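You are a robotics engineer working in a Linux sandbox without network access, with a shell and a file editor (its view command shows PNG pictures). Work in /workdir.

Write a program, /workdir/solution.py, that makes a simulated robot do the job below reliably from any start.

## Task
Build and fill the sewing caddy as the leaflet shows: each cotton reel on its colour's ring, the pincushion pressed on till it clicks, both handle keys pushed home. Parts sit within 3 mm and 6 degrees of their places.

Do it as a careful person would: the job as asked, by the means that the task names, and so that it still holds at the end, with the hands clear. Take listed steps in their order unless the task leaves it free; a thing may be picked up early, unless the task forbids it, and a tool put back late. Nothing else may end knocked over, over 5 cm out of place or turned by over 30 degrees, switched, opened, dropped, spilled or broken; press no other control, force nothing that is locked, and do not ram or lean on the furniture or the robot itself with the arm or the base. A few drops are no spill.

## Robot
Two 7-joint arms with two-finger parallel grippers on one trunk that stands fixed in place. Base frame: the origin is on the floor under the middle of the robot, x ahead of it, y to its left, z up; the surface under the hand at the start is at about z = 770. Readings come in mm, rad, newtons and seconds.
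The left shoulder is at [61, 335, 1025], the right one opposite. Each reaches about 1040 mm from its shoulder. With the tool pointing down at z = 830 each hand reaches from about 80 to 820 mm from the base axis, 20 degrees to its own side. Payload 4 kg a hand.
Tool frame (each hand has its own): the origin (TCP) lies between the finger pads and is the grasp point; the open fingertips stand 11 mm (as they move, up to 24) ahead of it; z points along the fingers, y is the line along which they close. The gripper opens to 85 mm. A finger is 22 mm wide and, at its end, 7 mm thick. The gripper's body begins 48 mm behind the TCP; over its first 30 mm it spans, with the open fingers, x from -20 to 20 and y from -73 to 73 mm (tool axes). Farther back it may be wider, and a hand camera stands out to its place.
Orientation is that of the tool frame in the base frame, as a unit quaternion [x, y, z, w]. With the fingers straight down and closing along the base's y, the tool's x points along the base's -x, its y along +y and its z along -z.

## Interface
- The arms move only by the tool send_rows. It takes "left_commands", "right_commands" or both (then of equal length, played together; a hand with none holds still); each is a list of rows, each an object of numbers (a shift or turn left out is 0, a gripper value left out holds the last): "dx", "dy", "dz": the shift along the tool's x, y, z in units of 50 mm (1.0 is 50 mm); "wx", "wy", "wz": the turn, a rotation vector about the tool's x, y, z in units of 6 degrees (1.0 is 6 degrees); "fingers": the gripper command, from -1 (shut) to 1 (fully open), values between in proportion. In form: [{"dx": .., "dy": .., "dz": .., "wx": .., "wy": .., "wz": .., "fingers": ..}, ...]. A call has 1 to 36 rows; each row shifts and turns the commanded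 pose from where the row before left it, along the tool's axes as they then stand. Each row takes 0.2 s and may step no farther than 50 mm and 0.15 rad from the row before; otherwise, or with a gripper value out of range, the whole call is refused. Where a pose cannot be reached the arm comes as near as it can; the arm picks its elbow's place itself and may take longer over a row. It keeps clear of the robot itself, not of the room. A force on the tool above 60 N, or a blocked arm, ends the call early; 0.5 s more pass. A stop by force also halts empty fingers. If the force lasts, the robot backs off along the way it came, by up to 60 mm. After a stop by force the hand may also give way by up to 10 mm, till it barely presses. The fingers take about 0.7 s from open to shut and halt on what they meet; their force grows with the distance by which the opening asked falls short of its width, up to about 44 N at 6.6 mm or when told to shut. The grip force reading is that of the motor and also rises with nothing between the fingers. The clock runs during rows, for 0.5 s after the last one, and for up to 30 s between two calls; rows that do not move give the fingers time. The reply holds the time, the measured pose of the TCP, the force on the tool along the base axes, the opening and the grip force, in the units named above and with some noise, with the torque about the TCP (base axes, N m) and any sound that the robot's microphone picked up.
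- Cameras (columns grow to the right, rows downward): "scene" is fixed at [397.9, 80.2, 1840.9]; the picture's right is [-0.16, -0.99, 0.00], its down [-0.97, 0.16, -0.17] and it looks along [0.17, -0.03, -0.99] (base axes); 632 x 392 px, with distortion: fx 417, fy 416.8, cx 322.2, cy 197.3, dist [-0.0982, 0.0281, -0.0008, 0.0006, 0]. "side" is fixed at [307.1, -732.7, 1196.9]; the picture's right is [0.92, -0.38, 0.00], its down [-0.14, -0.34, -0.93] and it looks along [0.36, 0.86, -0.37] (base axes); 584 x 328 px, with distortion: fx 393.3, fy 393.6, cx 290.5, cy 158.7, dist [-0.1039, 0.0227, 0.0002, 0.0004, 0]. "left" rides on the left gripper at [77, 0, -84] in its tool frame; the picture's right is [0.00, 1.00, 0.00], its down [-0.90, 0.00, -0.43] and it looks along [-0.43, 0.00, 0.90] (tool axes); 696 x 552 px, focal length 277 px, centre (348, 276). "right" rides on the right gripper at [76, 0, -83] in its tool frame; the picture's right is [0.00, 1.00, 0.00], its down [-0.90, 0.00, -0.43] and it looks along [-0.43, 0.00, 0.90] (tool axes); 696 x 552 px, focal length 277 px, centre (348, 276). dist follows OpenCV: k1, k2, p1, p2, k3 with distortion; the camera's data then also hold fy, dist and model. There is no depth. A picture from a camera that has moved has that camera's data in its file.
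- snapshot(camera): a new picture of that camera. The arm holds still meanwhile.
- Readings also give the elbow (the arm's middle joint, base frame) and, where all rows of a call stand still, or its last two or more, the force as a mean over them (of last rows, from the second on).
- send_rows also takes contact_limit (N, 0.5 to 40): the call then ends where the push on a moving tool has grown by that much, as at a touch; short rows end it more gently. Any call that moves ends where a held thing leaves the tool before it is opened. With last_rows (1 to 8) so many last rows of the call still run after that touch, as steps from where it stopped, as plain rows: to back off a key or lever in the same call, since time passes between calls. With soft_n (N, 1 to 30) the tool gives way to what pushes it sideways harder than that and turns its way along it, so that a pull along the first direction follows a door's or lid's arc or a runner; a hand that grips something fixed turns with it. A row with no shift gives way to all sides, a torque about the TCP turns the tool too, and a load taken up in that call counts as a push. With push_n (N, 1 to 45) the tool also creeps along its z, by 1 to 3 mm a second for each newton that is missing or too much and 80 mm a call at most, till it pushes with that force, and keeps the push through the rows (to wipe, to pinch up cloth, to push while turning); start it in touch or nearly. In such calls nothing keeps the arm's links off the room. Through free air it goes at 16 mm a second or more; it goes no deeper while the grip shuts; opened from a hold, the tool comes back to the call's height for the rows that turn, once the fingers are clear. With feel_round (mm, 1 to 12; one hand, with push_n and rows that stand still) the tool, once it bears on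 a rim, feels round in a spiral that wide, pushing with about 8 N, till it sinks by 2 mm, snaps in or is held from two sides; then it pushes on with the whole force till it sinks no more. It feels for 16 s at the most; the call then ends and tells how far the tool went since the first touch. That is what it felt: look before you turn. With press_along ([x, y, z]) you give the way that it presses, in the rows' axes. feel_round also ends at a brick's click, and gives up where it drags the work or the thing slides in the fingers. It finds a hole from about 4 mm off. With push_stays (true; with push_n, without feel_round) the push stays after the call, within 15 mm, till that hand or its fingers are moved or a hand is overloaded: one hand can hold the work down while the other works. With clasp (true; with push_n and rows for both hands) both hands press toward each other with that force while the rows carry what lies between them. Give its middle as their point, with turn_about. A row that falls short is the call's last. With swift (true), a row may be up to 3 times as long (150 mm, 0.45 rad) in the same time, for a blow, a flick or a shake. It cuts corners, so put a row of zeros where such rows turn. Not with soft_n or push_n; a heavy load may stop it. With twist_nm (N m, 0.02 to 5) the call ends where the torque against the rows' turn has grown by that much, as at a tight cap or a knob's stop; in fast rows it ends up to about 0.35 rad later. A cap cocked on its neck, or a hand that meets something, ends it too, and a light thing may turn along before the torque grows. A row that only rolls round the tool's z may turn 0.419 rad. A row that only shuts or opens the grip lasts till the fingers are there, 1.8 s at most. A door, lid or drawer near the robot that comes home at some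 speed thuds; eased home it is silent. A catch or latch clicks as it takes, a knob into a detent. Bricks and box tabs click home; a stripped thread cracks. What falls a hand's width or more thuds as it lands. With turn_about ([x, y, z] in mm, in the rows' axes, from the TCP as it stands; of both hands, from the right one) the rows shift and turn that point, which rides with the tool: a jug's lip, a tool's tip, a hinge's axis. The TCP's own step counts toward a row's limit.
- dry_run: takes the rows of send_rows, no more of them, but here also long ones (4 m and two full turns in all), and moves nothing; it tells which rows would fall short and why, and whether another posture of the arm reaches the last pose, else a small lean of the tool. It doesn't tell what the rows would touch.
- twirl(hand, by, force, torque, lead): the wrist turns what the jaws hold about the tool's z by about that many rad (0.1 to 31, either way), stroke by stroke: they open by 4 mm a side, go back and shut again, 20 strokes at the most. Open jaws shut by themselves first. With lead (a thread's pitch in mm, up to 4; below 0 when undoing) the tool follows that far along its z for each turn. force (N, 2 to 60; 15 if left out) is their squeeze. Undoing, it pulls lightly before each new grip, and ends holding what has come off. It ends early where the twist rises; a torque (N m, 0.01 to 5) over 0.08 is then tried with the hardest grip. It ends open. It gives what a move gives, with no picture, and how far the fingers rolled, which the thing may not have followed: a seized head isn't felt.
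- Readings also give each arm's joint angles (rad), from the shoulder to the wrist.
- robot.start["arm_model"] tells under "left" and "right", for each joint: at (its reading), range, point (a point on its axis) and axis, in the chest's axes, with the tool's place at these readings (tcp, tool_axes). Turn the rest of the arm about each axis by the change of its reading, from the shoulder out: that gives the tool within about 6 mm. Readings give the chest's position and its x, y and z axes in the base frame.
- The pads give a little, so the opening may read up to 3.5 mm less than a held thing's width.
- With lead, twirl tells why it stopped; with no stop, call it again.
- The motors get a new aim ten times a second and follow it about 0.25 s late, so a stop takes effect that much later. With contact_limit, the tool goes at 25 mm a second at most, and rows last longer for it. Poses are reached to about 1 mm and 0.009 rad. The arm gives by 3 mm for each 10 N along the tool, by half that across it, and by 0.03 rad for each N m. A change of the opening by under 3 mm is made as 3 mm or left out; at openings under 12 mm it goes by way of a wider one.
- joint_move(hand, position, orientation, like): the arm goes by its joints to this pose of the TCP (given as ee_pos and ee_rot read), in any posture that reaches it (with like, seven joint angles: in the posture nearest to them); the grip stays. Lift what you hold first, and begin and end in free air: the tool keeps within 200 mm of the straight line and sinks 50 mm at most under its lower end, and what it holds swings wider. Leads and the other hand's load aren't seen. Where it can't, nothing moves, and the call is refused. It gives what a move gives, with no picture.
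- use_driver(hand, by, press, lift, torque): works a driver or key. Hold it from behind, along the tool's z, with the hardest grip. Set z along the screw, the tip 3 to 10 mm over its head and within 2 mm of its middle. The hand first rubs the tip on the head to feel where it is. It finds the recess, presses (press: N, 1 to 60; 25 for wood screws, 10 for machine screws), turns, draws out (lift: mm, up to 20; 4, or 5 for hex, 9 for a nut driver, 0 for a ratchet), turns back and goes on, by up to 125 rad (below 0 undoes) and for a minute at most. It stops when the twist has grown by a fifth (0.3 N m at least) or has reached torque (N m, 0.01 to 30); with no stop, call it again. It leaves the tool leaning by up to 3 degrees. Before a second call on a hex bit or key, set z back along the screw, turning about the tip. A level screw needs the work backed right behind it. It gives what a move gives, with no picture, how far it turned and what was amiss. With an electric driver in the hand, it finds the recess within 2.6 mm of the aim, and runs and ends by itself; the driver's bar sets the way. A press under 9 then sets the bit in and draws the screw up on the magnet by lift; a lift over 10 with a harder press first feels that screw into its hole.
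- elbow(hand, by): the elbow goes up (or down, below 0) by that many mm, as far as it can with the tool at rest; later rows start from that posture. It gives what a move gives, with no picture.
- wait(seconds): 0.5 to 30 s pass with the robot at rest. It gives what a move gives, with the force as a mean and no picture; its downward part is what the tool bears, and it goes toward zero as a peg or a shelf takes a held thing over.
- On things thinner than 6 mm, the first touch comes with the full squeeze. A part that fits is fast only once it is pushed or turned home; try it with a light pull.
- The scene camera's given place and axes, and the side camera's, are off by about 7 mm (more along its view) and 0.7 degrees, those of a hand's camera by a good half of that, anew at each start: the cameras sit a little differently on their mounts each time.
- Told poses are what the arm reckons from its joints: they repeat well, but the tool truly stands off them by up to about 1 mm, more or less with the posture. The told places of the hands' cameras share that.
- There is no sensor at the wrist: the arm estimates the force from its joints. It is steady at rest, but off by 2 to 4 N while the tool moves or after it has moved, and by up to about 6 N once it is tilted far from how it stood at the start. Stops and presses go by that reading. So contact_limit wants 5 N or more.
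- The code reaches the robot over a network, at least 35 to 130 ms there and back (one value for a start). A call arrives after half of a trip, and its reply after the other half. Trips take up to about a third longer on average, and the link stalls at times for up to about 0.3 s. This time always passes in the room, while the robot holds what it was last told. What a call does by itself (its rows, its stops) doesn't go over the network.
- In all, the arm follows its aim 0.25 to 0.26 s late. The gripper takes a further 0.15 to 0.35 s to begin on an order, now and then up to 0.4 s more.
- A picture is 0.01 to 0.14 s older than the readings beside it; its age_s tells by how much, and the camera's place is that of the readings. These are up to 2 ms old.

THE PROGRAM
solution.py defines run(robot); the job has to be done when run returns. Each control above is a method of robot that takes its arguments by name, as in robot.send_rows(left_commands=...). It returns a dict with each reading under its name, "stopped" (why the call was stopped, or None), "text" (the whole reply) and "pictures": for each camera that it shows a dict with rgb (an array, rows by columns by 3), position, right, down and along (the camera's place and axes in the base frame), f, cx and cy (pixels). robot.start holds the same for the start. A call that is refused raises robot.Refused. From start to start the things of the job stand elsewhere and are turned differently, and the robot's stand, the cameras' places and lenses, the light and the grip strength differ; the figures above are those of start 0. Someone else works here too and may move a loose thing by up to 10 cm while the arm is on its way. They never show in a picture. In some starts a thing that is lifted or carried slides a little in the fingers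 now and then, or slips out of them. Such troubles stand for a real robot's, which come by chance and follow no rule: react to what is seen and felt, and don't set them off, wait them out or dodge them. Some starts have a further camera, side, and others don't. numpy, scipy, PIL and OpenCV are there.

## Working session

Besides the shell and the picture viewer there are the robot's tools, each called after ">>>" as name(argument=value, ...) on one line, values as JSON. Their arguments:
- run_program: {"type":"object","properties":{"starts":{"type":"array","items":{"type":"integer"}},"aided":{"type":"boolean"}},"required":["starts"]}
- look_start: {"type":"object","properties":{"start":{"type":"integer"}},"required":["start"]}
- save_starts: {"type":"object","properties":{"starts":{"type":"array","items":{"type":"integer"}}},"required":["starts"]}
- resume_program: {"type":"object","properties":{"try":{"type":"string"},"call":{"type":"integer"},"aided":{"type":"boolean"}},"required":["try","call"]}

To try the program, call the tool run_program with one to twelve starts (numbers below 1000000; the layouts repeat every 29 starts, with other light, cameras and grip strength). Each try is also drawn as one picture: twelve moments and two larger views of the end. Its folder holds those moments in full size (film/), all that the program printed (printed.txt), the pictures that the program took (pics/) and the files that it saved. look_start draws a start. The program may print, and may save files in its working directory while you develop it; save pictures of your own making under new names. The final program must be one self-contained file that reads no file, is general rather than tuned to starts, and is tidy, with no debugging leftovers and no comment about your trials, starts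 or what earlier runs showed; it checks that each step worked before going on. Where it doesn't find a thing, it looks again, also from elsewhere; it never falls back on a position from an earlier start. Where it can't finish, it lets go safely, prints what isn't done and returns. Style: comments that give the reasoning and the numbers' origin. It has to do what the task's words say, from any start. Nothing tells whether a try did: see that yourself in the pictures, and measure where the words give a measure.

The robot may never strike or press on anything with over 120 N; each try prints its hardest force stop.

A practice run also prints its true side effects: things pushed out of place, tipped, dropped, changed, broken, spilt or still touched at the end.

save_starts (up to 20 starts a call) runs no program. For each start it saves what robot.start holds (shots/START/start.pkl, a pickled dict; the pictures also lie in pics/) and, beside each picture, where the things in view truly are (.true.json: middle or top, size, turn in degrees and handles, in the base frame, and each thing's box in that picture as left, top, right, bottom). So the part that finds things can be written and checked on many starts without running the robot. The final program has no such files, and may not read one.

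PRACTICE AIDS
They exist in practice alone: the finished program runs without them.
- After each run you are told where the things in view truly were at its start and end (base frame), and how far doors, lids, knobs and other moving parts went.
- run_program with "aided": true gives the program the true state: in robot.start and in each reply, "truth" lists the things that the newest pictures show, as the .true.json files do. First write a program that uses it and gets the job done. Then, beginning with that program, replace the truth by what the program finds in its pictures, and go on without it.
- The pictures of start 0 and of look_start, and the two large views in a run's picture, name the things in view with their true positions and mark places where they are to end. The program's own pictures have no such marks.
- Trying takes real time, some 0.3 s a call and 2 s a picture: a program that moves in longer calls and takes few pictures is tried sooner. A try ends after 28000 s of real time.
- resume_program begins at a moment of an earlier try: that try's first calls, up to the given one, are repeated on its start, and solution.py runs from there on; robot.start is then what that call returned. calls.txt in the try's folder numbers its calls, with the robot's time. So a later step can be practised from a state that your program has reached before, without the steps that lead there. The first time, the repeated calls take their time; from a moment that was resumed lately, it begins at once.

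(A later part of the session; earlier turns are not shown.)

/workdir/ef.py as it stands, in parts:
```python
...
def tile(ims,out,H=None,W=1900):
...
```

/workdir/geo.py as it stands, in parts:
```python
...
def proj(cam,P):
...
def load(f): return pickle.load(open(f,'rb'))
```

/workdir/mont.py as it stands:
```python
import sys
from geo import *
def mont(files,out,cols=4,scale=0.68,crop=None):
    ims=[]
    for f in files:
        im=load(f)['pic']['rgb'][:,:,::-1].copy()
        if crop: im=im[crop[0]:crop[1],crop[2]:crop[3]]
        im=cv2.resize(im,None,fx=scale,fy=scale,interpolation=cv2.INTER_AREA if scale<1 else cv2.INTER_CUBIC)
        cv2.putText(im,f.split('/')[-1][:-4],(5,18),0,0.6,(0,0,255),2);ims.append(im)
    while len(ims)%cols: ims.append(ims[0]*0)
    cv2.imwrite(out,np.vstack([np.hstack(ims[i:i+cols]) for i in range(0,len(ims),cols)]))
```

View /workdir/start0/pics/000_scene.png

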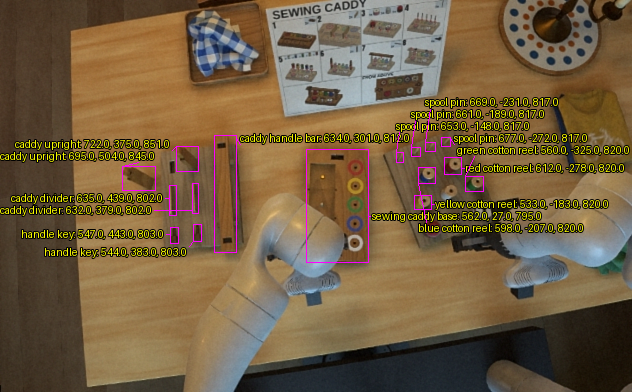

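```bash
cd /workdir && python -c "
from mont import *
import glob
print(sorted(glob.glob('runs/005_start0/*.pkl')))
mont(['runs/005_start0/%s.pkl'%n for n in 'rb1 rb3 rbc0 rt1 lt1 lb1'.split()],'tmp/a.png',3,0.9)
"; cat shots/0/pics/000_scene.true.json | head -c 2500
```

```text
['runs/005_start0/lb0.pkl', 'runs/005_start0/lb1.pkl', 'runs/005_start0/lb2.pkl', 'runs/005_start0/lb3.pkl', 'runs/005_start0/lb4.pkl', 'runs/005_start0/lb5.pkl', 'runs/005_start0/lt0.pkl', 'runs/005_start0/lt1.pkl', 'runs/005_start0/lt2.pkl', 'runs/005_start0/lt3.pkl', 'runs/005_start0/lt4.pkl', 'runs/005_start0/ltc0.pkl', 'runs/005_start0/ltc1.pkl', 'runs/005_start0/ltc2.pkl', 'runs/005_start0/lu0.pkl', 'runs/005_start0/lu1.pkl', 'runs/005_start0/lu2.pkl', 'runs/005_start0/rb0.pkl', 'runs/005_start0/rb1.pkl', 'runs/005_start0/rb2.pkl', 'runs/005_start0/rb3.pkl', 'runs/005_start0/rb4.pkl', 'runs/005_start0/rb5.pkl', 'runs/005_start0/rb6.pkl', 'runs/005_start0/rbc0.pkl', 'runs/005_start0/rbc1.pkl', 'runs/005_start0/rbc2.pkl', 'runs/005_start0/rf0.pkl', 'runs/005_start0/rf10.pkl', 'runs/005_start0/rf15.pkl', 'runs/005_start0/rf2.pkl', 'runs/005_start0/rf5.pkl', 'runs/005_start0/rt0.pkl', 'runs/005_start0/rt1.pkl', 'runs/005_start0/rt2.pkl', 'runs/005_start0/rt3.pkl', 'runs/005_start0/rt4.pkl', 'runs/005_start0/rt5.pkl', 'runs/005_start0/rtc0.pkl', 'runs/005_start0/rtc1.pkl', 'runs/005_start0/scene.pkl', 'runs/005_start0/side.pkl']
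{"time_s": 0.0, "things": [{"name": "sewing caddy base", "centre": [562.0, 27.0, 795.0], "size": [280.0, 156.0, 50.0], "yaw": 170.0, "tilt": 0, "foot_top_z": [770.0, 820.0], "box": [306, 149, 368, 262]}, {"name": "caddy divider", "centre": [635.0, 439.0, 802.0], "size": [5.0, 73.0, 36.0], "yaw": -93.0, "tilt": 0, "foot_top_z": [784.0, 820.0], "box": [169, 185, 176, 215]}, {"name": "caddy upright", "centre": [695.0, 504.0, 845.0], "size": [12.0, 32.0, 151.0], "yaw": -114.0, "tilt": 0, "foot_top_z": [770.0, 921.0], "box": [122, 166, 155, 190]}, {"name": "handle key", "centre": [547.0, 443.0, 803.0], "size": [40.0, 16.0, 15.0], "yaw": -3.0, "tilt": 0, "foot_top_z": [796.0, 811.0], "box": [170, 227, 178, 243]}, {"name": "caddy divider", "centre": [632.0, 379.0, 802.0], "size": [5.0, 73.0, 36.0], "yaw": -93.0, "tilt": 0, "foot_top_z": [784.0, 820.0], "box": [192, 183, 198, 213]}, {"name": "caddy upright", "centre": [722.0, 375.0, 851.0], "size": [12.0, 32.0, 151.0], "yaw": -93.0, "tilt": 0, "foot_top_z": [776.0, 927.0], "box": [176, 146, 198, 171]}, {"name": "handle key", "centre": [544.0, 383.0, 803.0], "size": [40.0, 16.0, 15.0], "yaw": -3.0, "tilt": 0, "foot_top_z": [796.0, 811.0], "box": [193, 224, 201, 241]}, {"name": "caddy handle bar", "centre": [634.0, 301.0, 812.0], "size": [296.0, 34.0, 12.0], "yaw": -3.0, "tilt": 0, "foot_top_z": [806.0, 818.0], "box": [214, 135, 236, 252]}, {"name": "spool pin", "centre": [653.0, -148.0, 817.0], "size": [6.0, 6.0, 85.0], "yaw": -79.0, "tilt": 0, "foot_top_z": [775.0, 860.0], "box": [396, 152, 403, 162]}, {"name": "red cotton reel", "centre": [612.0, -278.0, 820.0], "size": [30.0, 29.0, 52.0], "yaw": -79.0, "tilt": 0, "foot_top_z": [794.0, 846.0], "box": [444, 157, 461, 174]}, {"name": "spool pin", "centre": [661.0, -189.0, 817.0],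 "size": [6.0, 6.0, 85.0], "yaw": -79.0, "tilt": 0, "foot_top_z": [775.0, 860.0], "box": [411, 147, 420, 156]}, {"name": "yellow cotton reel", "centre": [533.0, -183.0, 820.0], "size": [30.0, 29.0, 52.0], "yaw": -79.0, "tilt": 0, "foot_top_z": [794.0, 846.0], "box": [414, 195, 431, 209]}, {"name": "spool pin", "centre": [669.0, -231.0, 817.0], "size": [6.0, 6.0, 85.0], "yaw": -79.0, "tilt": 0, "foot_top_z": [775.0, 860.0], "box": [425, 142, 435, 151]}, {"name": "green cotton reel", "centre": [560.0, -325.0, 820.0], "size": [30.0, 29.0, 52.0], "yaw": -79.0, "tilt": 0, "foot_top_z": [794.0, 846.0], "box": [465, 176, 483, 191]}, {"name": "spool pin", "centre": [677.0, -272.0, 817.0], "size": [
```

View /workdir/tmp/a.png

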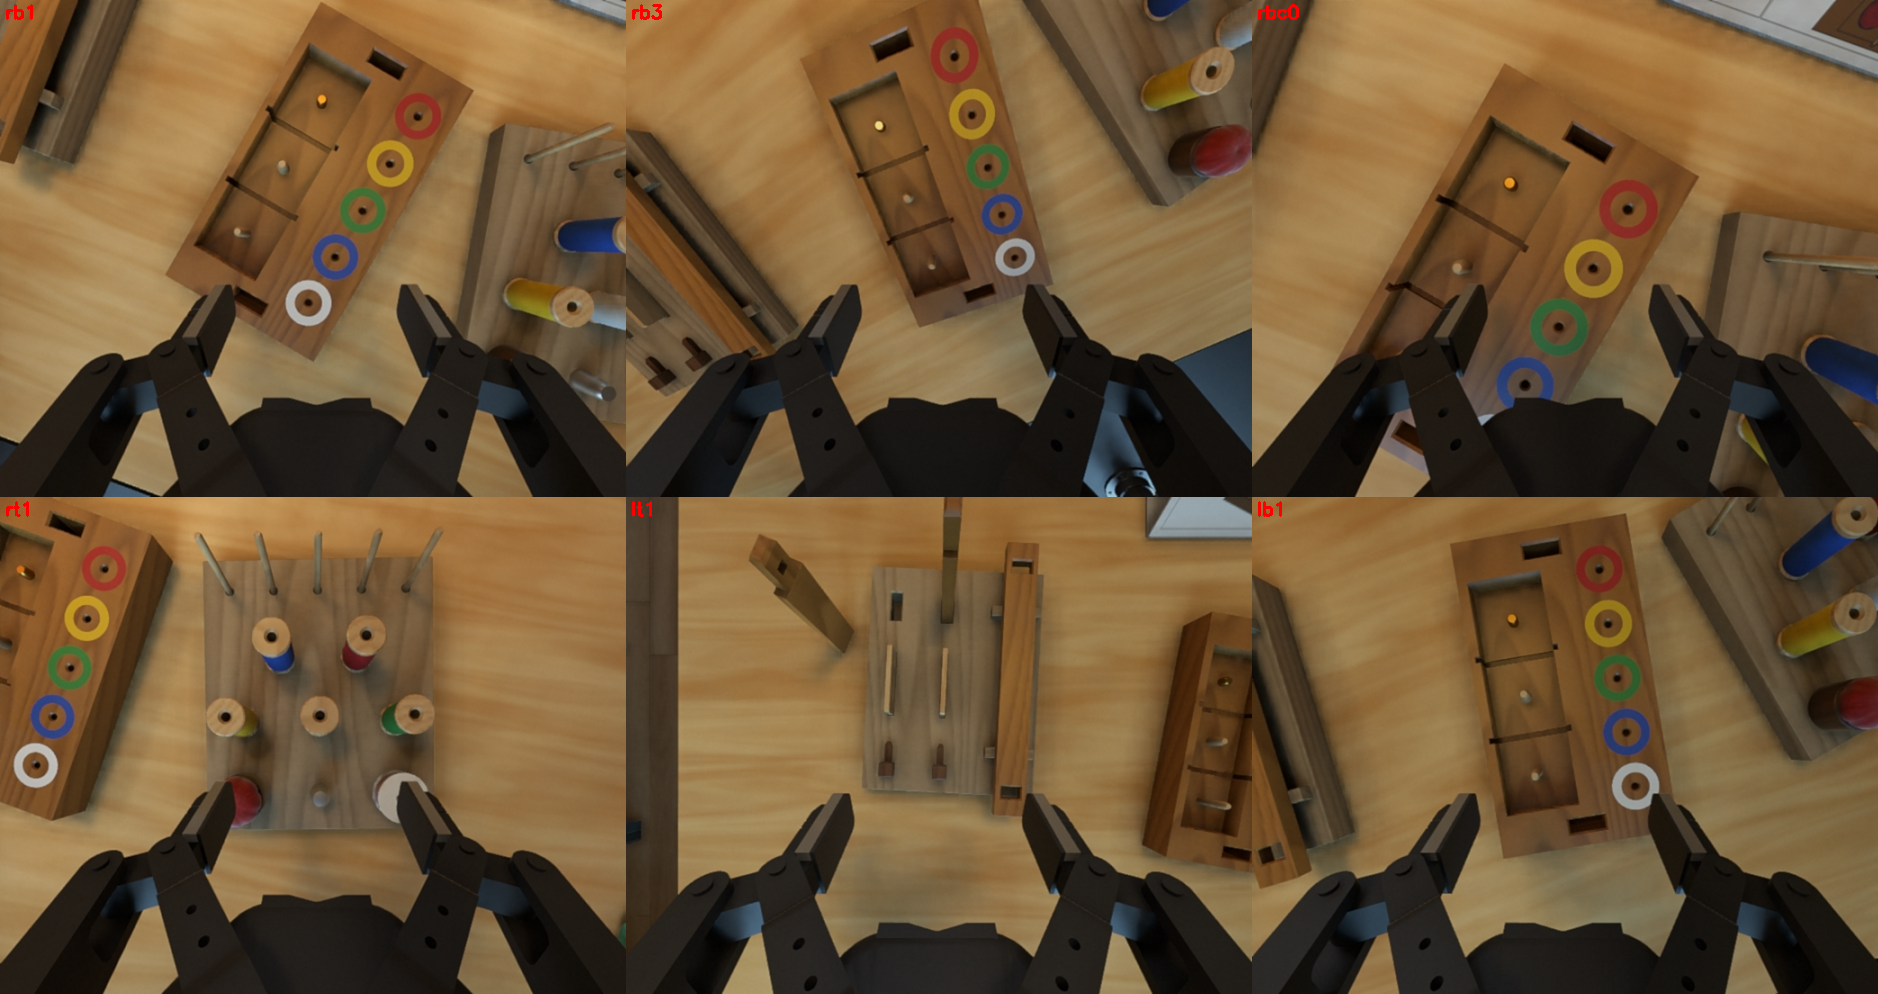

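```bash
cd /workdir && python -c "
import json,numpy as np
for s in range(29):
    T=json.load(open(f'shots/{s}/pics/000_scene.true.json'))['things']
    for c in ('left','right','side'):
        try: T+=json.load(open(f'shots/{s}/pics/000_{c}.true.json'))['things']
        except: pass
    def f(n):
        o=[]
        for t in T:
            if t['name']==n and not any(abs(t['centre'][0]-a[0])+abs(t['centre'][1]-a[1])<3 for a in o): o.append((int(t['centre'][0]),int(t['centre'][1]),int(t['yaw']),int(t['foot_top_z'][0])))
        return o
    import os
    print(s,'B',f('sewing caddy base')[0][:3],'bar',f('caddy handle bar')[0][:3],'red',[a[:3] for a in f('red cotton reel')],'U',f('caddy upright'),'side' if os.path.exists(f'shots/{s}/pics/000_side.png') else '')
"; python -c "
import pickle,numpy as np
s=pickle.load(open('/workdir/shots/0/start.pkl','rb'))
print(s.keys())
m=s['arm_model']['right']
for k in m: print(k,m[k])
print(s['text'][:1500])
"; cat solution.py | tail -70
```

```text
0 B (562, 27, 170) bar (634, 301, -3) red [(612, -278, -79)] U [(695, 504, -114, 770), (722, 375, -93, 776)] side
1 B (546, 133, 13) bar (640, 315, 2) red [(673, -288, -74)] U [(688, 502, 144, 770), (722, 396, -88, 776)] side
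2 B (663, 27, -24) bar (747, 208, -2) red [(698, -349, -107)] U [(735, 416, 64, 770), (834, 283, -92, 776)] side
3 B (630, 5, -35) bar (624, 254, -4) red [(632, -317, -91)] U [(678, 453, -53, 770), (714, 326, -94, 776)] side
4 B (650, 26, 41) bar (688, 251, 1) red [(683, -314, -73)] U [(717, 454, 140, 770), (771, 331, -89, 776)] side
5 B (562, 130, -58) bar (624, 373, -15) red [(593, -206, -90)] U [(743, 483, -105, 776), (727, 426, -105, 776)] side
6 B (555, 62, 17) bar (649, 301, -17) red [(696, -300, -84)] U [(771, 408, -107, 776), (754, 350, -107, 776)] side
7 B (677, 107, 152) bar (685, 368, 0) red [(646, -224, -65)] U [(667, 565, 85, 770), (770, 447, -90, 776)] side
8 B (550, 33, 51) bar (611, 264, -2) red [(690, -313, -100)] U [(701, 399, -92, 776), (699, 339, -92, 776)] side
9 B (643, -19, -14) bar (629, 244, -2) red [(695, -316, -90)] U [(619, 479, 154, 770), (717, 319, -92, 776)] side
10 B (560, 13, 78) bar (684, 255, 8) red [(706, -309, -91)] U [(634, 476, 108, 770), (758, 344, -82, 776)] side
11 B (563, 12, 69) bar (660, 262, 0) red [(635, -323, -84)] U [(761, 449, -107, 770), (745, 340, -90, 776)] side
12 B (570, -45, -73) bar (660, 162, 0) red [(648, -401, -104)] U [(713, 349, 32, 770), (799, 226, 10, 770)] side
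13 B (639, -5, 72) bar (637, 224, -2) red [(661, -376, -79)] U [(650, 438, 69, 770), (725, 299, -92, 776)] side
14 B (693, -95, -173) bar (653, 155, -13) red [(630, -396, -78)] U [(709, 407, -14, 770), (753, 212, -103, 776)] side
15 B (679, 84, 69) bar (661, 345, -11) red [(617, -245, -89)] U [(770, 465, -101, 776), (758, 406, -101, 776)] side
16 B (612, -4, -10) bar (670, 251, 0) red [(596, -313, -84)] U [(624, 450, 73, 770), (529, 362, 174, 770)] side
17 B (553, 2, -33) bar (676, 246, -1) red [(594, -336, -59)] U [(672, 453, 50, 770), (762, 322, -91, 776)] side
18 B (581, -31, 166) bar (630, 239, 0) red [(629, -365, -72)] U [(714, 377, -90, 776), (714, 317, -90, 776)] side
19 B (635, 22, 81) bar (682, 251, -2) red [(632, -313, -88)] U [(741, 453, -68, 770), (769, 327, -92, 776)] side
20 B (570, 64, 143) bar (619, 294, -6) red [(641, -295, -99)] U [(718, 422, -96, 776), (712, 363, -96, 776)] side
21 B (650, -29, 14) bar (672, 207, -2) red [(644, -364, -79)] U [(789, 401, -169, 770), (759, 282, -92, 776)] side
22 B (683, -11, 157) bar (710, 162, 0) red [(658, -397, -111)] U [(764, 354, 168, 770), (795, 240, -90, 776)] side
23 B (616, 30, -152) bar (682, 249, 3) red [(676, -343, -72)] U [(716, 452, -95, 770), (763, 331, -87, 776)] side
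24 B (560, -2, 6) bar (670, 294, -5) red [(624, -312, -80)] U [(766, 425, -95, 776), (761, 365, -95, 776)] side
25 B (646, 66, 103) bar (608, 300, -16) red [(636, -303, -85)] U [(727, 411, -106, 776), (711, 353, -106, 776)] side
26 B (618, 147, 173) bar (727, 295, -1) red [(613, -240, -96)] U [(730, 494, -56, 770), (813, 372, -91, 776)] side
27 B (629, 1, -138) bar (713, 259, -5) red [(681, -336, -75)] U [(808, 390, -95, 776), (804, 330, -95, 776)] side
28 B (558, 32, -135) bar (659, 250, 2) red [(617, -318, -79)] U [(622, 479, 114, 770), (740, 331, -88, 776)] side
dict_keys(['stopped', 'text', 'time_s', 'left_ee_pos', 'left_ee_rot', 'left_wrist_force', 'left_moment', 'left_gripper_width', 'left_grasp_force', 'left_joint angles', 'left_elbow', 'right_ee_pos', 'right_ee_rot', 'right_wrist_force', 'right_moment', 'right_gripper_width', 'right_grasp_force', 'right_joint angles', 'right_elbow', 'chest position', 'chest axes', 'pictures', 'arm_model'])
at [-0.56165, 0.35832, -1.27915, 1.47044, 0.34261, 1.56329, 2.44049]
range [[-3.05433, 3.05433], [-2.19911, 2.19911], [-3.05433, 3.05433], [0.03491, 2.53073], [-3.05433, 3.05433], [-2.04204, 2.04204], [-3.05433, 3.05433]]
point [[60.0, -330.0, -128.4], [57.1, -334.6, 0.0], [116.2, -379.3, 197.0], [174.8, -414.0, 396.2], [330.2, -274.9, 396.9], [411.0, -206.4, 396.3], [411.0, -206.2, 228.8]]
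axis [[0.0, 0.0, 1.0], [0.5326, 0.8464, 0.0], [-0.2969, 0.1868, -0.9365], [-0.606, 0.7211, 0.336], [-0.764, -0.6451, 0.0065], [-0.6451, 0.7641, 0.0], [-0.0007, -0.0006, 1.0]]
slides [False, False, False, False, False, False, False]
tcp [411.1, -206.1, 86.8]
tool_axes [[-1.0, -0.0001, -0.0007], [-0.0001, 1.0, 0.0006], [0.0007, 0.0006, -1.0]]
time_s: 0.0
left_ee_pos: [447.0, 107.8, 1047.3]
left_ee_rot: [-0.001, 1.0, 0.0, 0.0]
left_wrist_force: [0.0, 0.0, 0.0]
left_moment: [0.0, 0.0, 0.0]
left_gripper_width: 85.3
left_grasp_force: 0.1
left_joint angles: [0.101, 0.405, -0.63, 1.426, 0.239, 1.386, 2.405]
left_elbow: [222.2, 319.8, 1413.0]
right_ee_pos: [411.1, -205.7, 1111.7]
right_ee_rot: [0.0, 1.0, 0.0, 0.0]
right_wrist_force: [0.0, 0.0, 0.0]
right_moment: [0.0, 0.0, 0.0]
right_gripper_width: 85.3
right_grasp_force: 0.0
right_joint angles: [-0.562, 0.358, -1.279, 1.471, 0.342, 1.564, 2.44]
right_elbow: [175.1, -413.9, 1420.9]
chest position: [0.1, -0.2, 1024.9]
chest axes: [[1.0, 0.0004, 0.0], [-0.0004, 1.0, 0.0], [0.0, 0.0, 1.0]]
    return lambda a,b,c:R@[a,b,c]+[x,y,z]
Z=np.array([0,0,1.])
def still(A,n=2,f=None,**kw):
    r=A.r.send_rows(**{A.side+'_commands':[{} if f is None else dict(fingers=f)]*n},**kw);A.take(r)
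    log('  still',f,kw,'err',(A.p-A.cp).round(1),'F',A.F,'w',A.w,r[A.side+'_grasp_force'],r['time_s'],extra(r));return r
def extra(r): return [l for l in r['text'].split('\n') if not l.startswith(('left_','right_','chest','time_s','left joints','right joints'))]
def op(w): return w/85*2-1
def turnto(A,p,h,t,f=None):
    if abs(h-A.h)>100:
        A.go((A.cp+p)/2,tool((h+A.h)/2,t),fingers=f)
    A.go(p,tool(h,t),fingers=f);A.h=h
def creep(A,q,R,off,hs):
    # bring tool point off over q at heights hs
    for h in hs:
        e=q-(A.p+A.R@off);tp=A.cp+e+Z*h
        A.go(tp,step=10)
def pick(A,p,h,t,w,foot):
    turnto(A,np.r_[p[:2],max(930,p[2]+70)],h,t,op(w));A.go(p+Z*20);creep(A,p,None,np.zeros(3),(10,4,0))
    still(A,1,-1);still(A,2);off=A.R.T@(foot-A.p);log('off',off);A.go(A.cp+Z*30,step=10);return off
def feel(A,q,off,fr_=4,n=10):
    d=A.cR.T@-Z
    r=still(A,3,push_n=n,feel_round=fr_,press_along=[float(v) for v in d]);log('RESULT',(A.p+A.R@off-q).round(1));A.sync()
def run(robot):
    L=Arm(robot,'left');Rr=Arm(robot,'right')
    BL=fr(563.7,26.57,169.49,805.28);BR=fr(563.42,27.19,169.64,805.61)
    RR=fr(571.9,-249.2,-79.43,794.2);LR=fr(637.96,368.7,-92.96,795.4)
    L.go([450,420,1050],down(90));L.go([450,350,1000],down(170));L.go([450,350,1000],tool(0,15));L.h=0
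    Rr.go([450,-250,1050],down(-90));Rr.go([450,-250,1000],down(-170));Rr.go([450,-300,1000],tool(0,15));Rr.h=0
    S=np.array([480,60,1030.])
    RL=tool(85,95);d=RL@np.array([-0.43+.9*.45,0,0.9+.43*.45]);d/=np.linalg.norm(d)
    Rr.go([450,-300,1050],tool(70,60));V=S-d*230-RL@CAM;Rr.go(V-[0,100,0],RL)
    def show(name,t,dz=0):
        L.go(np.r_[L.cp[:2],1060]);turnto(L,S+Z*dz,0,t);Rr.go(V);Rr.snap(name+'_side')
        turnto(L,S+Z*dz,-60,t);Rr.snap(name+'_obl');Rr.go(V-[0,150,0])
    off=pick(L,LR(-10,-5,32),-2.96,25,25,LR(-10,-5,-12));show('div',25)
    L.go(S+[0,0,-60],tool(0,0));L.h=0;Rr.snap('hand_side');L.go(S+[0,0,-60],tool(-90,0));L.h=-90;Rr.snap('hand_front')
    q=BL(36.3,-36.4,0);turnto(L,q+Z*100,79.49-180,25)
    for e in ((0,0),(1,0),(0,1.5),(-1.5,-1.5),(2.5,0)):
        log('=== div',e);qq=BL(36.3+e[0],-36.4+e[1],0);creep(L,qq,None,off,(16,10,5,2));L.snap('div_over%d%d'%e)
        L.go(L.cp-Z*28,contact_limit=6);log('RESULT0',(L.p+L.R@off-q).round(1))
        if (L.p+L.R@off-q)[2]>-10: feel(L,q,off)
        if e[0]!=2.5: L.go(L.cp+Z*30,step=10)
    still(L,1,op(22));L.go(L.cp+Z*100);L.snap('div_done')
    off=pick(L,LR(-10,85,-20+125),-2.96,25,36,LR(-10,85,-20));show('up',25,40)
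    q=BL(122.2,-.3,0);turnto(L,q+Z*200,79.49-180,25)
    for e in ((0,0),(1,0),(0,1.5),(-2,-2),(3,0)):
        log('=== up',e);qq=BL(122.2+e[0],-.3+e[1],0);creep(L,qq,None,off,(16,10,5,2));L.snap('up_over%d%d'%e)
        L.go(L.cp-Z*40,contact_limit=6);log('RESULT0',(L.p+L.R@off-q).round(1))
        if (L.p+L.R@off-q)[2]>-20: feel(L,q,off)
        if e[0]!=3: L.go(L.cp+Z*40,step=10)
    still(L,1,op(32));L.go(L.cp+Z*100);L.snap('up_done')
    off=pick(L,LR(-10,-104,27.5),-2.96,10,36,LR(-10,-104,0));show('key',10,10)
    turnto(L,LR(-10,-104,120),-2.96,10);creep(L,LR(-10,-104,0),None,off,(10,0.5));still(L,1,op(36));L.go(L.cp+Z*100)
    off=pick(L,LR(68,0,34),-2.96,10,56,LR(68,0,10));L.go(np.r_[L.cp[:2],1060]);turnto(L,S+[0,100,50],-90,10);Rr.go(V);Rr.snap('bar_side');Rr.go(V-[0,150,0])
    turnto(L,LR(68,0,200),-2.96,10);creep(L,LR(68,0,10),None,off,(30,10,0.5));still(L,1,op(56));L.go(L.cp+Z*100);L.go([450,350,1000])
    Rr.go([450,-300,1050],tool(70,60));Rr.go([450,-300,1000],tool(0,15));Rr.h=0
    off=pick(Rr,RR(0,100,52),10.6,10,22,RR(0,100,-19));Rr.go(Rr.cp+Z*90)
    q=BR(0,47,0);turnto(Rr,q+Z*150,79.6,10)
    for e in ((0,0),(1,0),(0,1),(-1.5,-1.5),(3,0)):
        log('=== pin',e);qq=BR(e[0],47+e[1],0);creep(Rr,qq,None,off,(16,10,5,2));Rr.snap('pin_over%d%d'%e)
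        Rr.go(Rr.cp-Z*34,contact_limit=6);log('RESULT0',(Rr.p+Rr.R@off-q).round(1))
        if (Rr.p+Rr.R@off-q)[2]>-15: feel(Rr,q,off)
        if e[0]!=3: Rr.go(Rr.cp+Z*34,step=10)
    still(Rr,1,op(22));Rr.go(Rr.cp+Z*100)
    off=pick(Rr,RR(-72,-95,40),10.6,0,58,RR(-72,-95,0));Rr.go(Rr.cp+Z*90)
    q=BR(-71,-36.4,-16);turnto(Rr,q+Z*150,-10.4,0);creep(Rr,q,None,off,(30,20,14,11))
    Rr.go(Rr.cp-Z*14,contact_limit=6);log('RESULT0',(Rr.p+Rr.R@off-q).round(1))
    for n in (10,15,20,25,30):
        still(Rr,5,push_n=n);log('RESULT',(Rr.p+Rr.R@off-q).round(1))
    Rr.sync();still(Rr,1,op(56));Rr.go(Rr.cp+Z*100);Rr.snap('end')
```

```bash
cd /workdir && python -c "
import cv2,numpy as np,pickle
from geo import *
ims=[]
for s in (2,7,14,22,12,9,21,26,16):
    st=load(f'shots/{s}/start.pkl');c=st['pictures']['scene']
    xs=np.arange(1150,250,-2.);ys=np.arange(750,-650,-2.2);Y,X=np.meshgrid(ys,xs)
    uv=proj(c,np.c_[X.ravel(),Y.ravel(),np.full(X.size,772)]).astype(np.float32).reshape(X.shape+(2,))
    im=cv2.remap(c['rgb'][:,:,::-1].copy(),uv[...,0],uv[...,1],cv2.INTER_CUBIC)
    for x in range(300,1150,100):
        cv2.putText(im,str(x),(0,int((1150-x)/2)+4),0,.4,(255,255,255),1)
        for y in range(-600,750,100): cv2.circle(im,(int((750-y)/2.2),int((1150-x)/2)),1,(255,255,0),-1)
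    cv2.putText(im,str(s),(40,20),0,.7,(0,0,255),2)
    ims.append(im)
cv2.imwrite('tmp/a.png',np.vstack([np.hstack(ims[i:i+3]) for i in (0,3,6)]))
for s in range(0,29,2):
    st=load(f'shots/{s}/start.pkl');print(s,st['left_ee_pos'],st['right_ee_pos'],st['left_ee_rot'],st['right_ee_rot'],st['left_joint angles'][4:],st['right_joint angles'][4:],st['chest position'])
"
```

```text
0 [447.0, 107.8, 1047.3] [411.1, -205.7, 1111.7] [-0.001, 1.0, 0.0, 0.0] [0.0, 1.0, 0.0, 0.0] [0.239, 1.386, 2.405] [0.342, 1.564, 2.44] [0.1, -0.2, 1024.9]
2 [370.5, 69.5, 1129.2] [454.7, -297.2, 1107.0] [-0.001, 1.0, 0.0, 0.0] [-0.001, 1.0, 0.0, 0.0] [0.033, 1.581, 2.412] [0.377, 1.573, 2.683] [0.1, 0.0, 1024.6]
4 [442.4, 122.5, 1059.8] [383.4, -254.4, 1113.9] [0.001, 1.0, 0.0, -0.001] [0.002, 1.0, 0.0, 0.0] [0.269, 1.421, 2.398] [0.452, 1.625, 2.354] [-0.1, 0.0, 1024.8]
6 [502.0, 209.1, 1026.2] [475.2, -263.9, 1056.8] [-0.002, 1.0, 0.0, 0.0] [0.003, 1.0, 0.002, -0.001] [0.295, 1.349, 2.611] [0.565, 1.518, 2.438] [-0.3, 0.1, 1024.8]
8 [432.5, 154.8, 1090.5] [480.3, -255.1, 1073.9] [0.001, 1.0, 0.0, 0.001] [0.0, 1.0, 0.0, 0.001] [0.244, 1.489, 2.468] [0.49, 1.532, 2.508] [-0.0, -0.2, 1024.7]
10 [524.1, 144.1, 1036.4] [480.1, -254.3, 1077.1] [-0.001, 1.0, 0.0, 0.001] [0.0, 1.0, 0.0, 0.0] [0.288, 1.424, 2.536] [0.503, 1.55, 2.496] [-0.0, -0.2, 1024.8]
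12 [540.6, 58.8, 1109.3] [428.9, -334.1, 1066.4] [-0.001, 1.0, 0.0, 0.0] [0.0, 1.0, 0.0, 0.001] [0.15, 1.733, 2.548] [0.682, 1.637, 2.382] [-0.0, -0.1, 1024.9]
14 [539.8, 60.4, 1082.1] [425.9, -337.7, 1107.4] [-0.001, 1.0, 0.0, 0.0] [0.0, 1.0, 0.0, 0.001] [0.223, 1.646, 2.499] [0.583, 1.682, 2.512] [-0.0, -0.1, 1024.9]
16 [522.7, 148.0, 1028.2] [450.4, -304.2, 1055.9] [0.0, 1.0, 0.0, 0.0] [0.0, 1.0, 0.0, 0.0] [0.372, 1.422, 2.473] [0.627, 1.545, 2.426] [-0.1, 0.1, 1024.8]
18 [450.6, 91.5, 1048.8] [417.7, -348.3, 1088.9] [-0.001, 1.0, 0.0, 0.0] [0.002, 1.0, 0.001, 0.0] [0.138, 1.386, 2.473] [0.621, 1.663, 2.466] [-0.2, -0.0, 1024.9]
20 [440.8, 130.1, 1094.6] [457.6, -293.7, 1098.4] [0.0, 1.0, 0.0, 0.0] [0.0, 1.0, 0.0, 0.001] [0.161, 1.503, 2.51] [0.557, 1.632, 2.494] [-0.1, 0.1, 1024.8]
22 [446.4, 110.2, 1099.3] [441.0, -317.5, 1068.0] [-0.001, 1.0, 0.0, 0.0] [0.0, 1.0, 0.0, 0.001] [0.145, 1.529, 2.496] [0.611, 1.571, 2.461] [-0.0, -0.0, 1024.7]
24 [440.1, 132.9, 1118.4] [399.7, -227.3, 1094.3] [0.0, 1.0, 0.0, 0.0] [0.0, 1.0, 0.0, 0.0] [0.15, 1.576, 2.527] [0.316, 1.494, 2.501] [-0.1, 0.1, 1024.8]
26 [433.0, 154.8, 1073.4] [495.0, -224.8, 1061.2] [0.0, 1.0, 0.0, 0.0] [0.0, 1.0, 0.001, 0.001] [0.206, 1.431, 2.503] [0.487, 1.504, 2.473] [-0.1, 0.0, 1024.7]
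28 [434.6, 150.0, 1103.5] [459.6, -290.0, 1053.1] [-0.001, 1.0, -0.001, 0.0] [-0.001, 1.0, 0.0, 0.001] [0.124, 1.513, 2.574] [0.552, 1.491, 2.489] [-0.1, -0.1, 1024.9]
```

View /workdir/tmp/a.png

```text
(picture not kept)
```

```bash
cd /workdir; ls runs/006_start0/*.pkl runs/007_start0/*.pkl runs/008_start0/*.pkl | xargs -n1 basename | tr '\n' ' '; python -c "
from geo import *
from ef import tile
import glob
ims=[]
for f in sorted(glob.glob('runs/006_start0/*side*.pkl'))+sorted(glob.glob('runs/008_start0/*_side.pkl'))+sorted(glob.glob('runs/008_start0/*_obl.pkl')):
    im=load(f)['pic']['rgb'][20:300,240:460,::-1]
    im=cv2.resize(im,None,fx=1.7,fy=1.7,interpolation=cv2.INTER_CUBIC);im=np.clip((im/255.)**.7*1.2*255,0,255).astype(np.uint8)
    cv2.putText(im,f.split('/')[-1][:-4],(5,18),0,0.6,(0,0,255),2);ims.append(im)
tile(ims,'tmp/a.png')
"
```

```text
cush_at.pkl cush_grip.pkl cush_held.pkl cush_pre.pkl cush_side.pkl cush_under.pkl pin_at.pkl pin_grip.pkl pin_held.pkl pin_pre.pkl pin_side.pkl pin_under.pkl reel_at.pkl reel_grip.pkl reel_held.pkl reel_pre.pkl reel_side.pkl reel_under.pkl rib_at.pkl rib_grip.pkl rib_held.pkl rib_pre.pkl rib_side.pkl rib_under.pkl thim_at.pkl thim_grip.pkl thim_held.pkl thim_pre.pkl thim_side.pkl thim_under.pkl cush_at.pkl cush_done.pkl cush_held.pkl cush_over.pkl div0_at.pkl div0_done.pkl div0_held.pkl div0_over.pkl div1_at.pkl div1_done.pkl div1_held.pkl div1_over.pkl pin1_at.pkl pin1_done.pkl pin1_held.pkl pin1_over.pkl pin2_at.pkl pin2_done.pkl pin2_held.pkl pin2_over.pkl reel_at.pkl reel_done.pkl reel_held.pkl reel_over.pkl rib_at.pkl rib_done.pkl rib_held.pkl rib_over.pkl thim_at.pkl thim_done.pkl thim_held.pkl thim_over.pkl up0_at.pkl up0_done.pkl up0_held.pkl up0_over.pkl bar_side.pkl div_done.pkl div_obl.pkl div_over-1-1.pkl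 div_over00.pkl div_over01.pkl div_over10.pkl div_over20.pkl div_side.pkl end.pkl hand_front.pkl hand_side.pkl key_obl.pkl key_side.pkl pin_over-1-1.pkl pin_over00.pkl pin_over01.pkl pin_over10.pkl pin_over30.pkl up_done.pkl up_obl.pkl up_over-2-2.pkl up_over00.pkl up_over01.pkl up_over10.pkl up_over30.pkl up_side.pkl 
```

View /workdir/tmp/a.png

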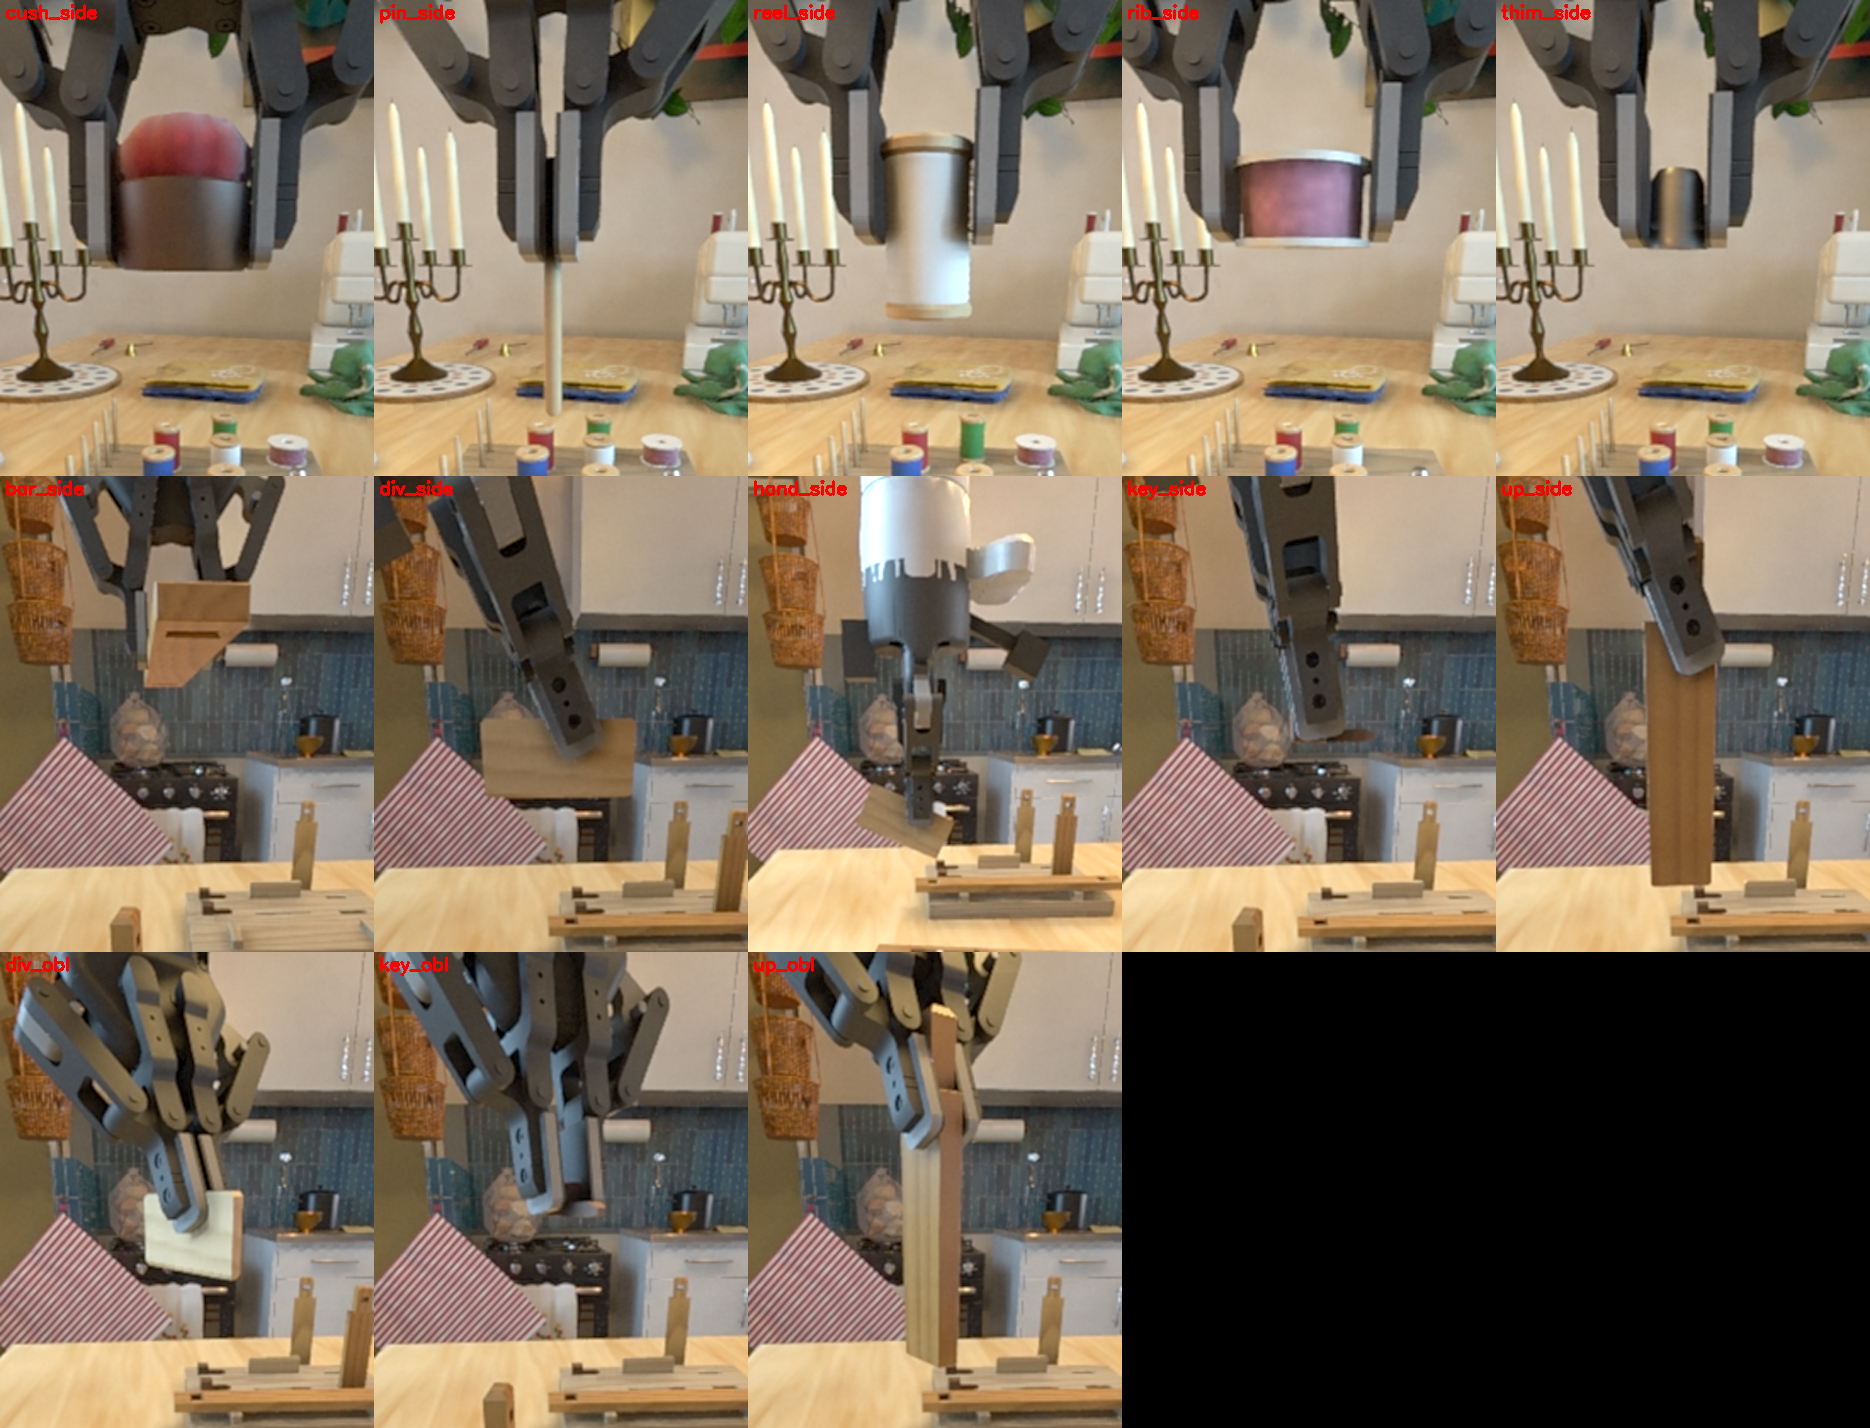

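```bash
cd /workdir && python -c "
from geo import *
from ef import tile
import glob
ims=[]
for n in 'hand_side hand_front div_side key_side'.split():
    im=load('runs/008_start0/%s.pkl'%n)['pic']['rgb'][0:260,190:500,::-1]
    im=cv2.resize(im,None,fx=2.9,fy=2.9,interpolation=cv2.INTER_CUBIC);im=np.clip((im/255.)**.6*1.2*255,0,255).astype(np.uint8)
    ims.append(im)
tile(ims,'tmp/a.png')
"
```

```text
(no output)
```

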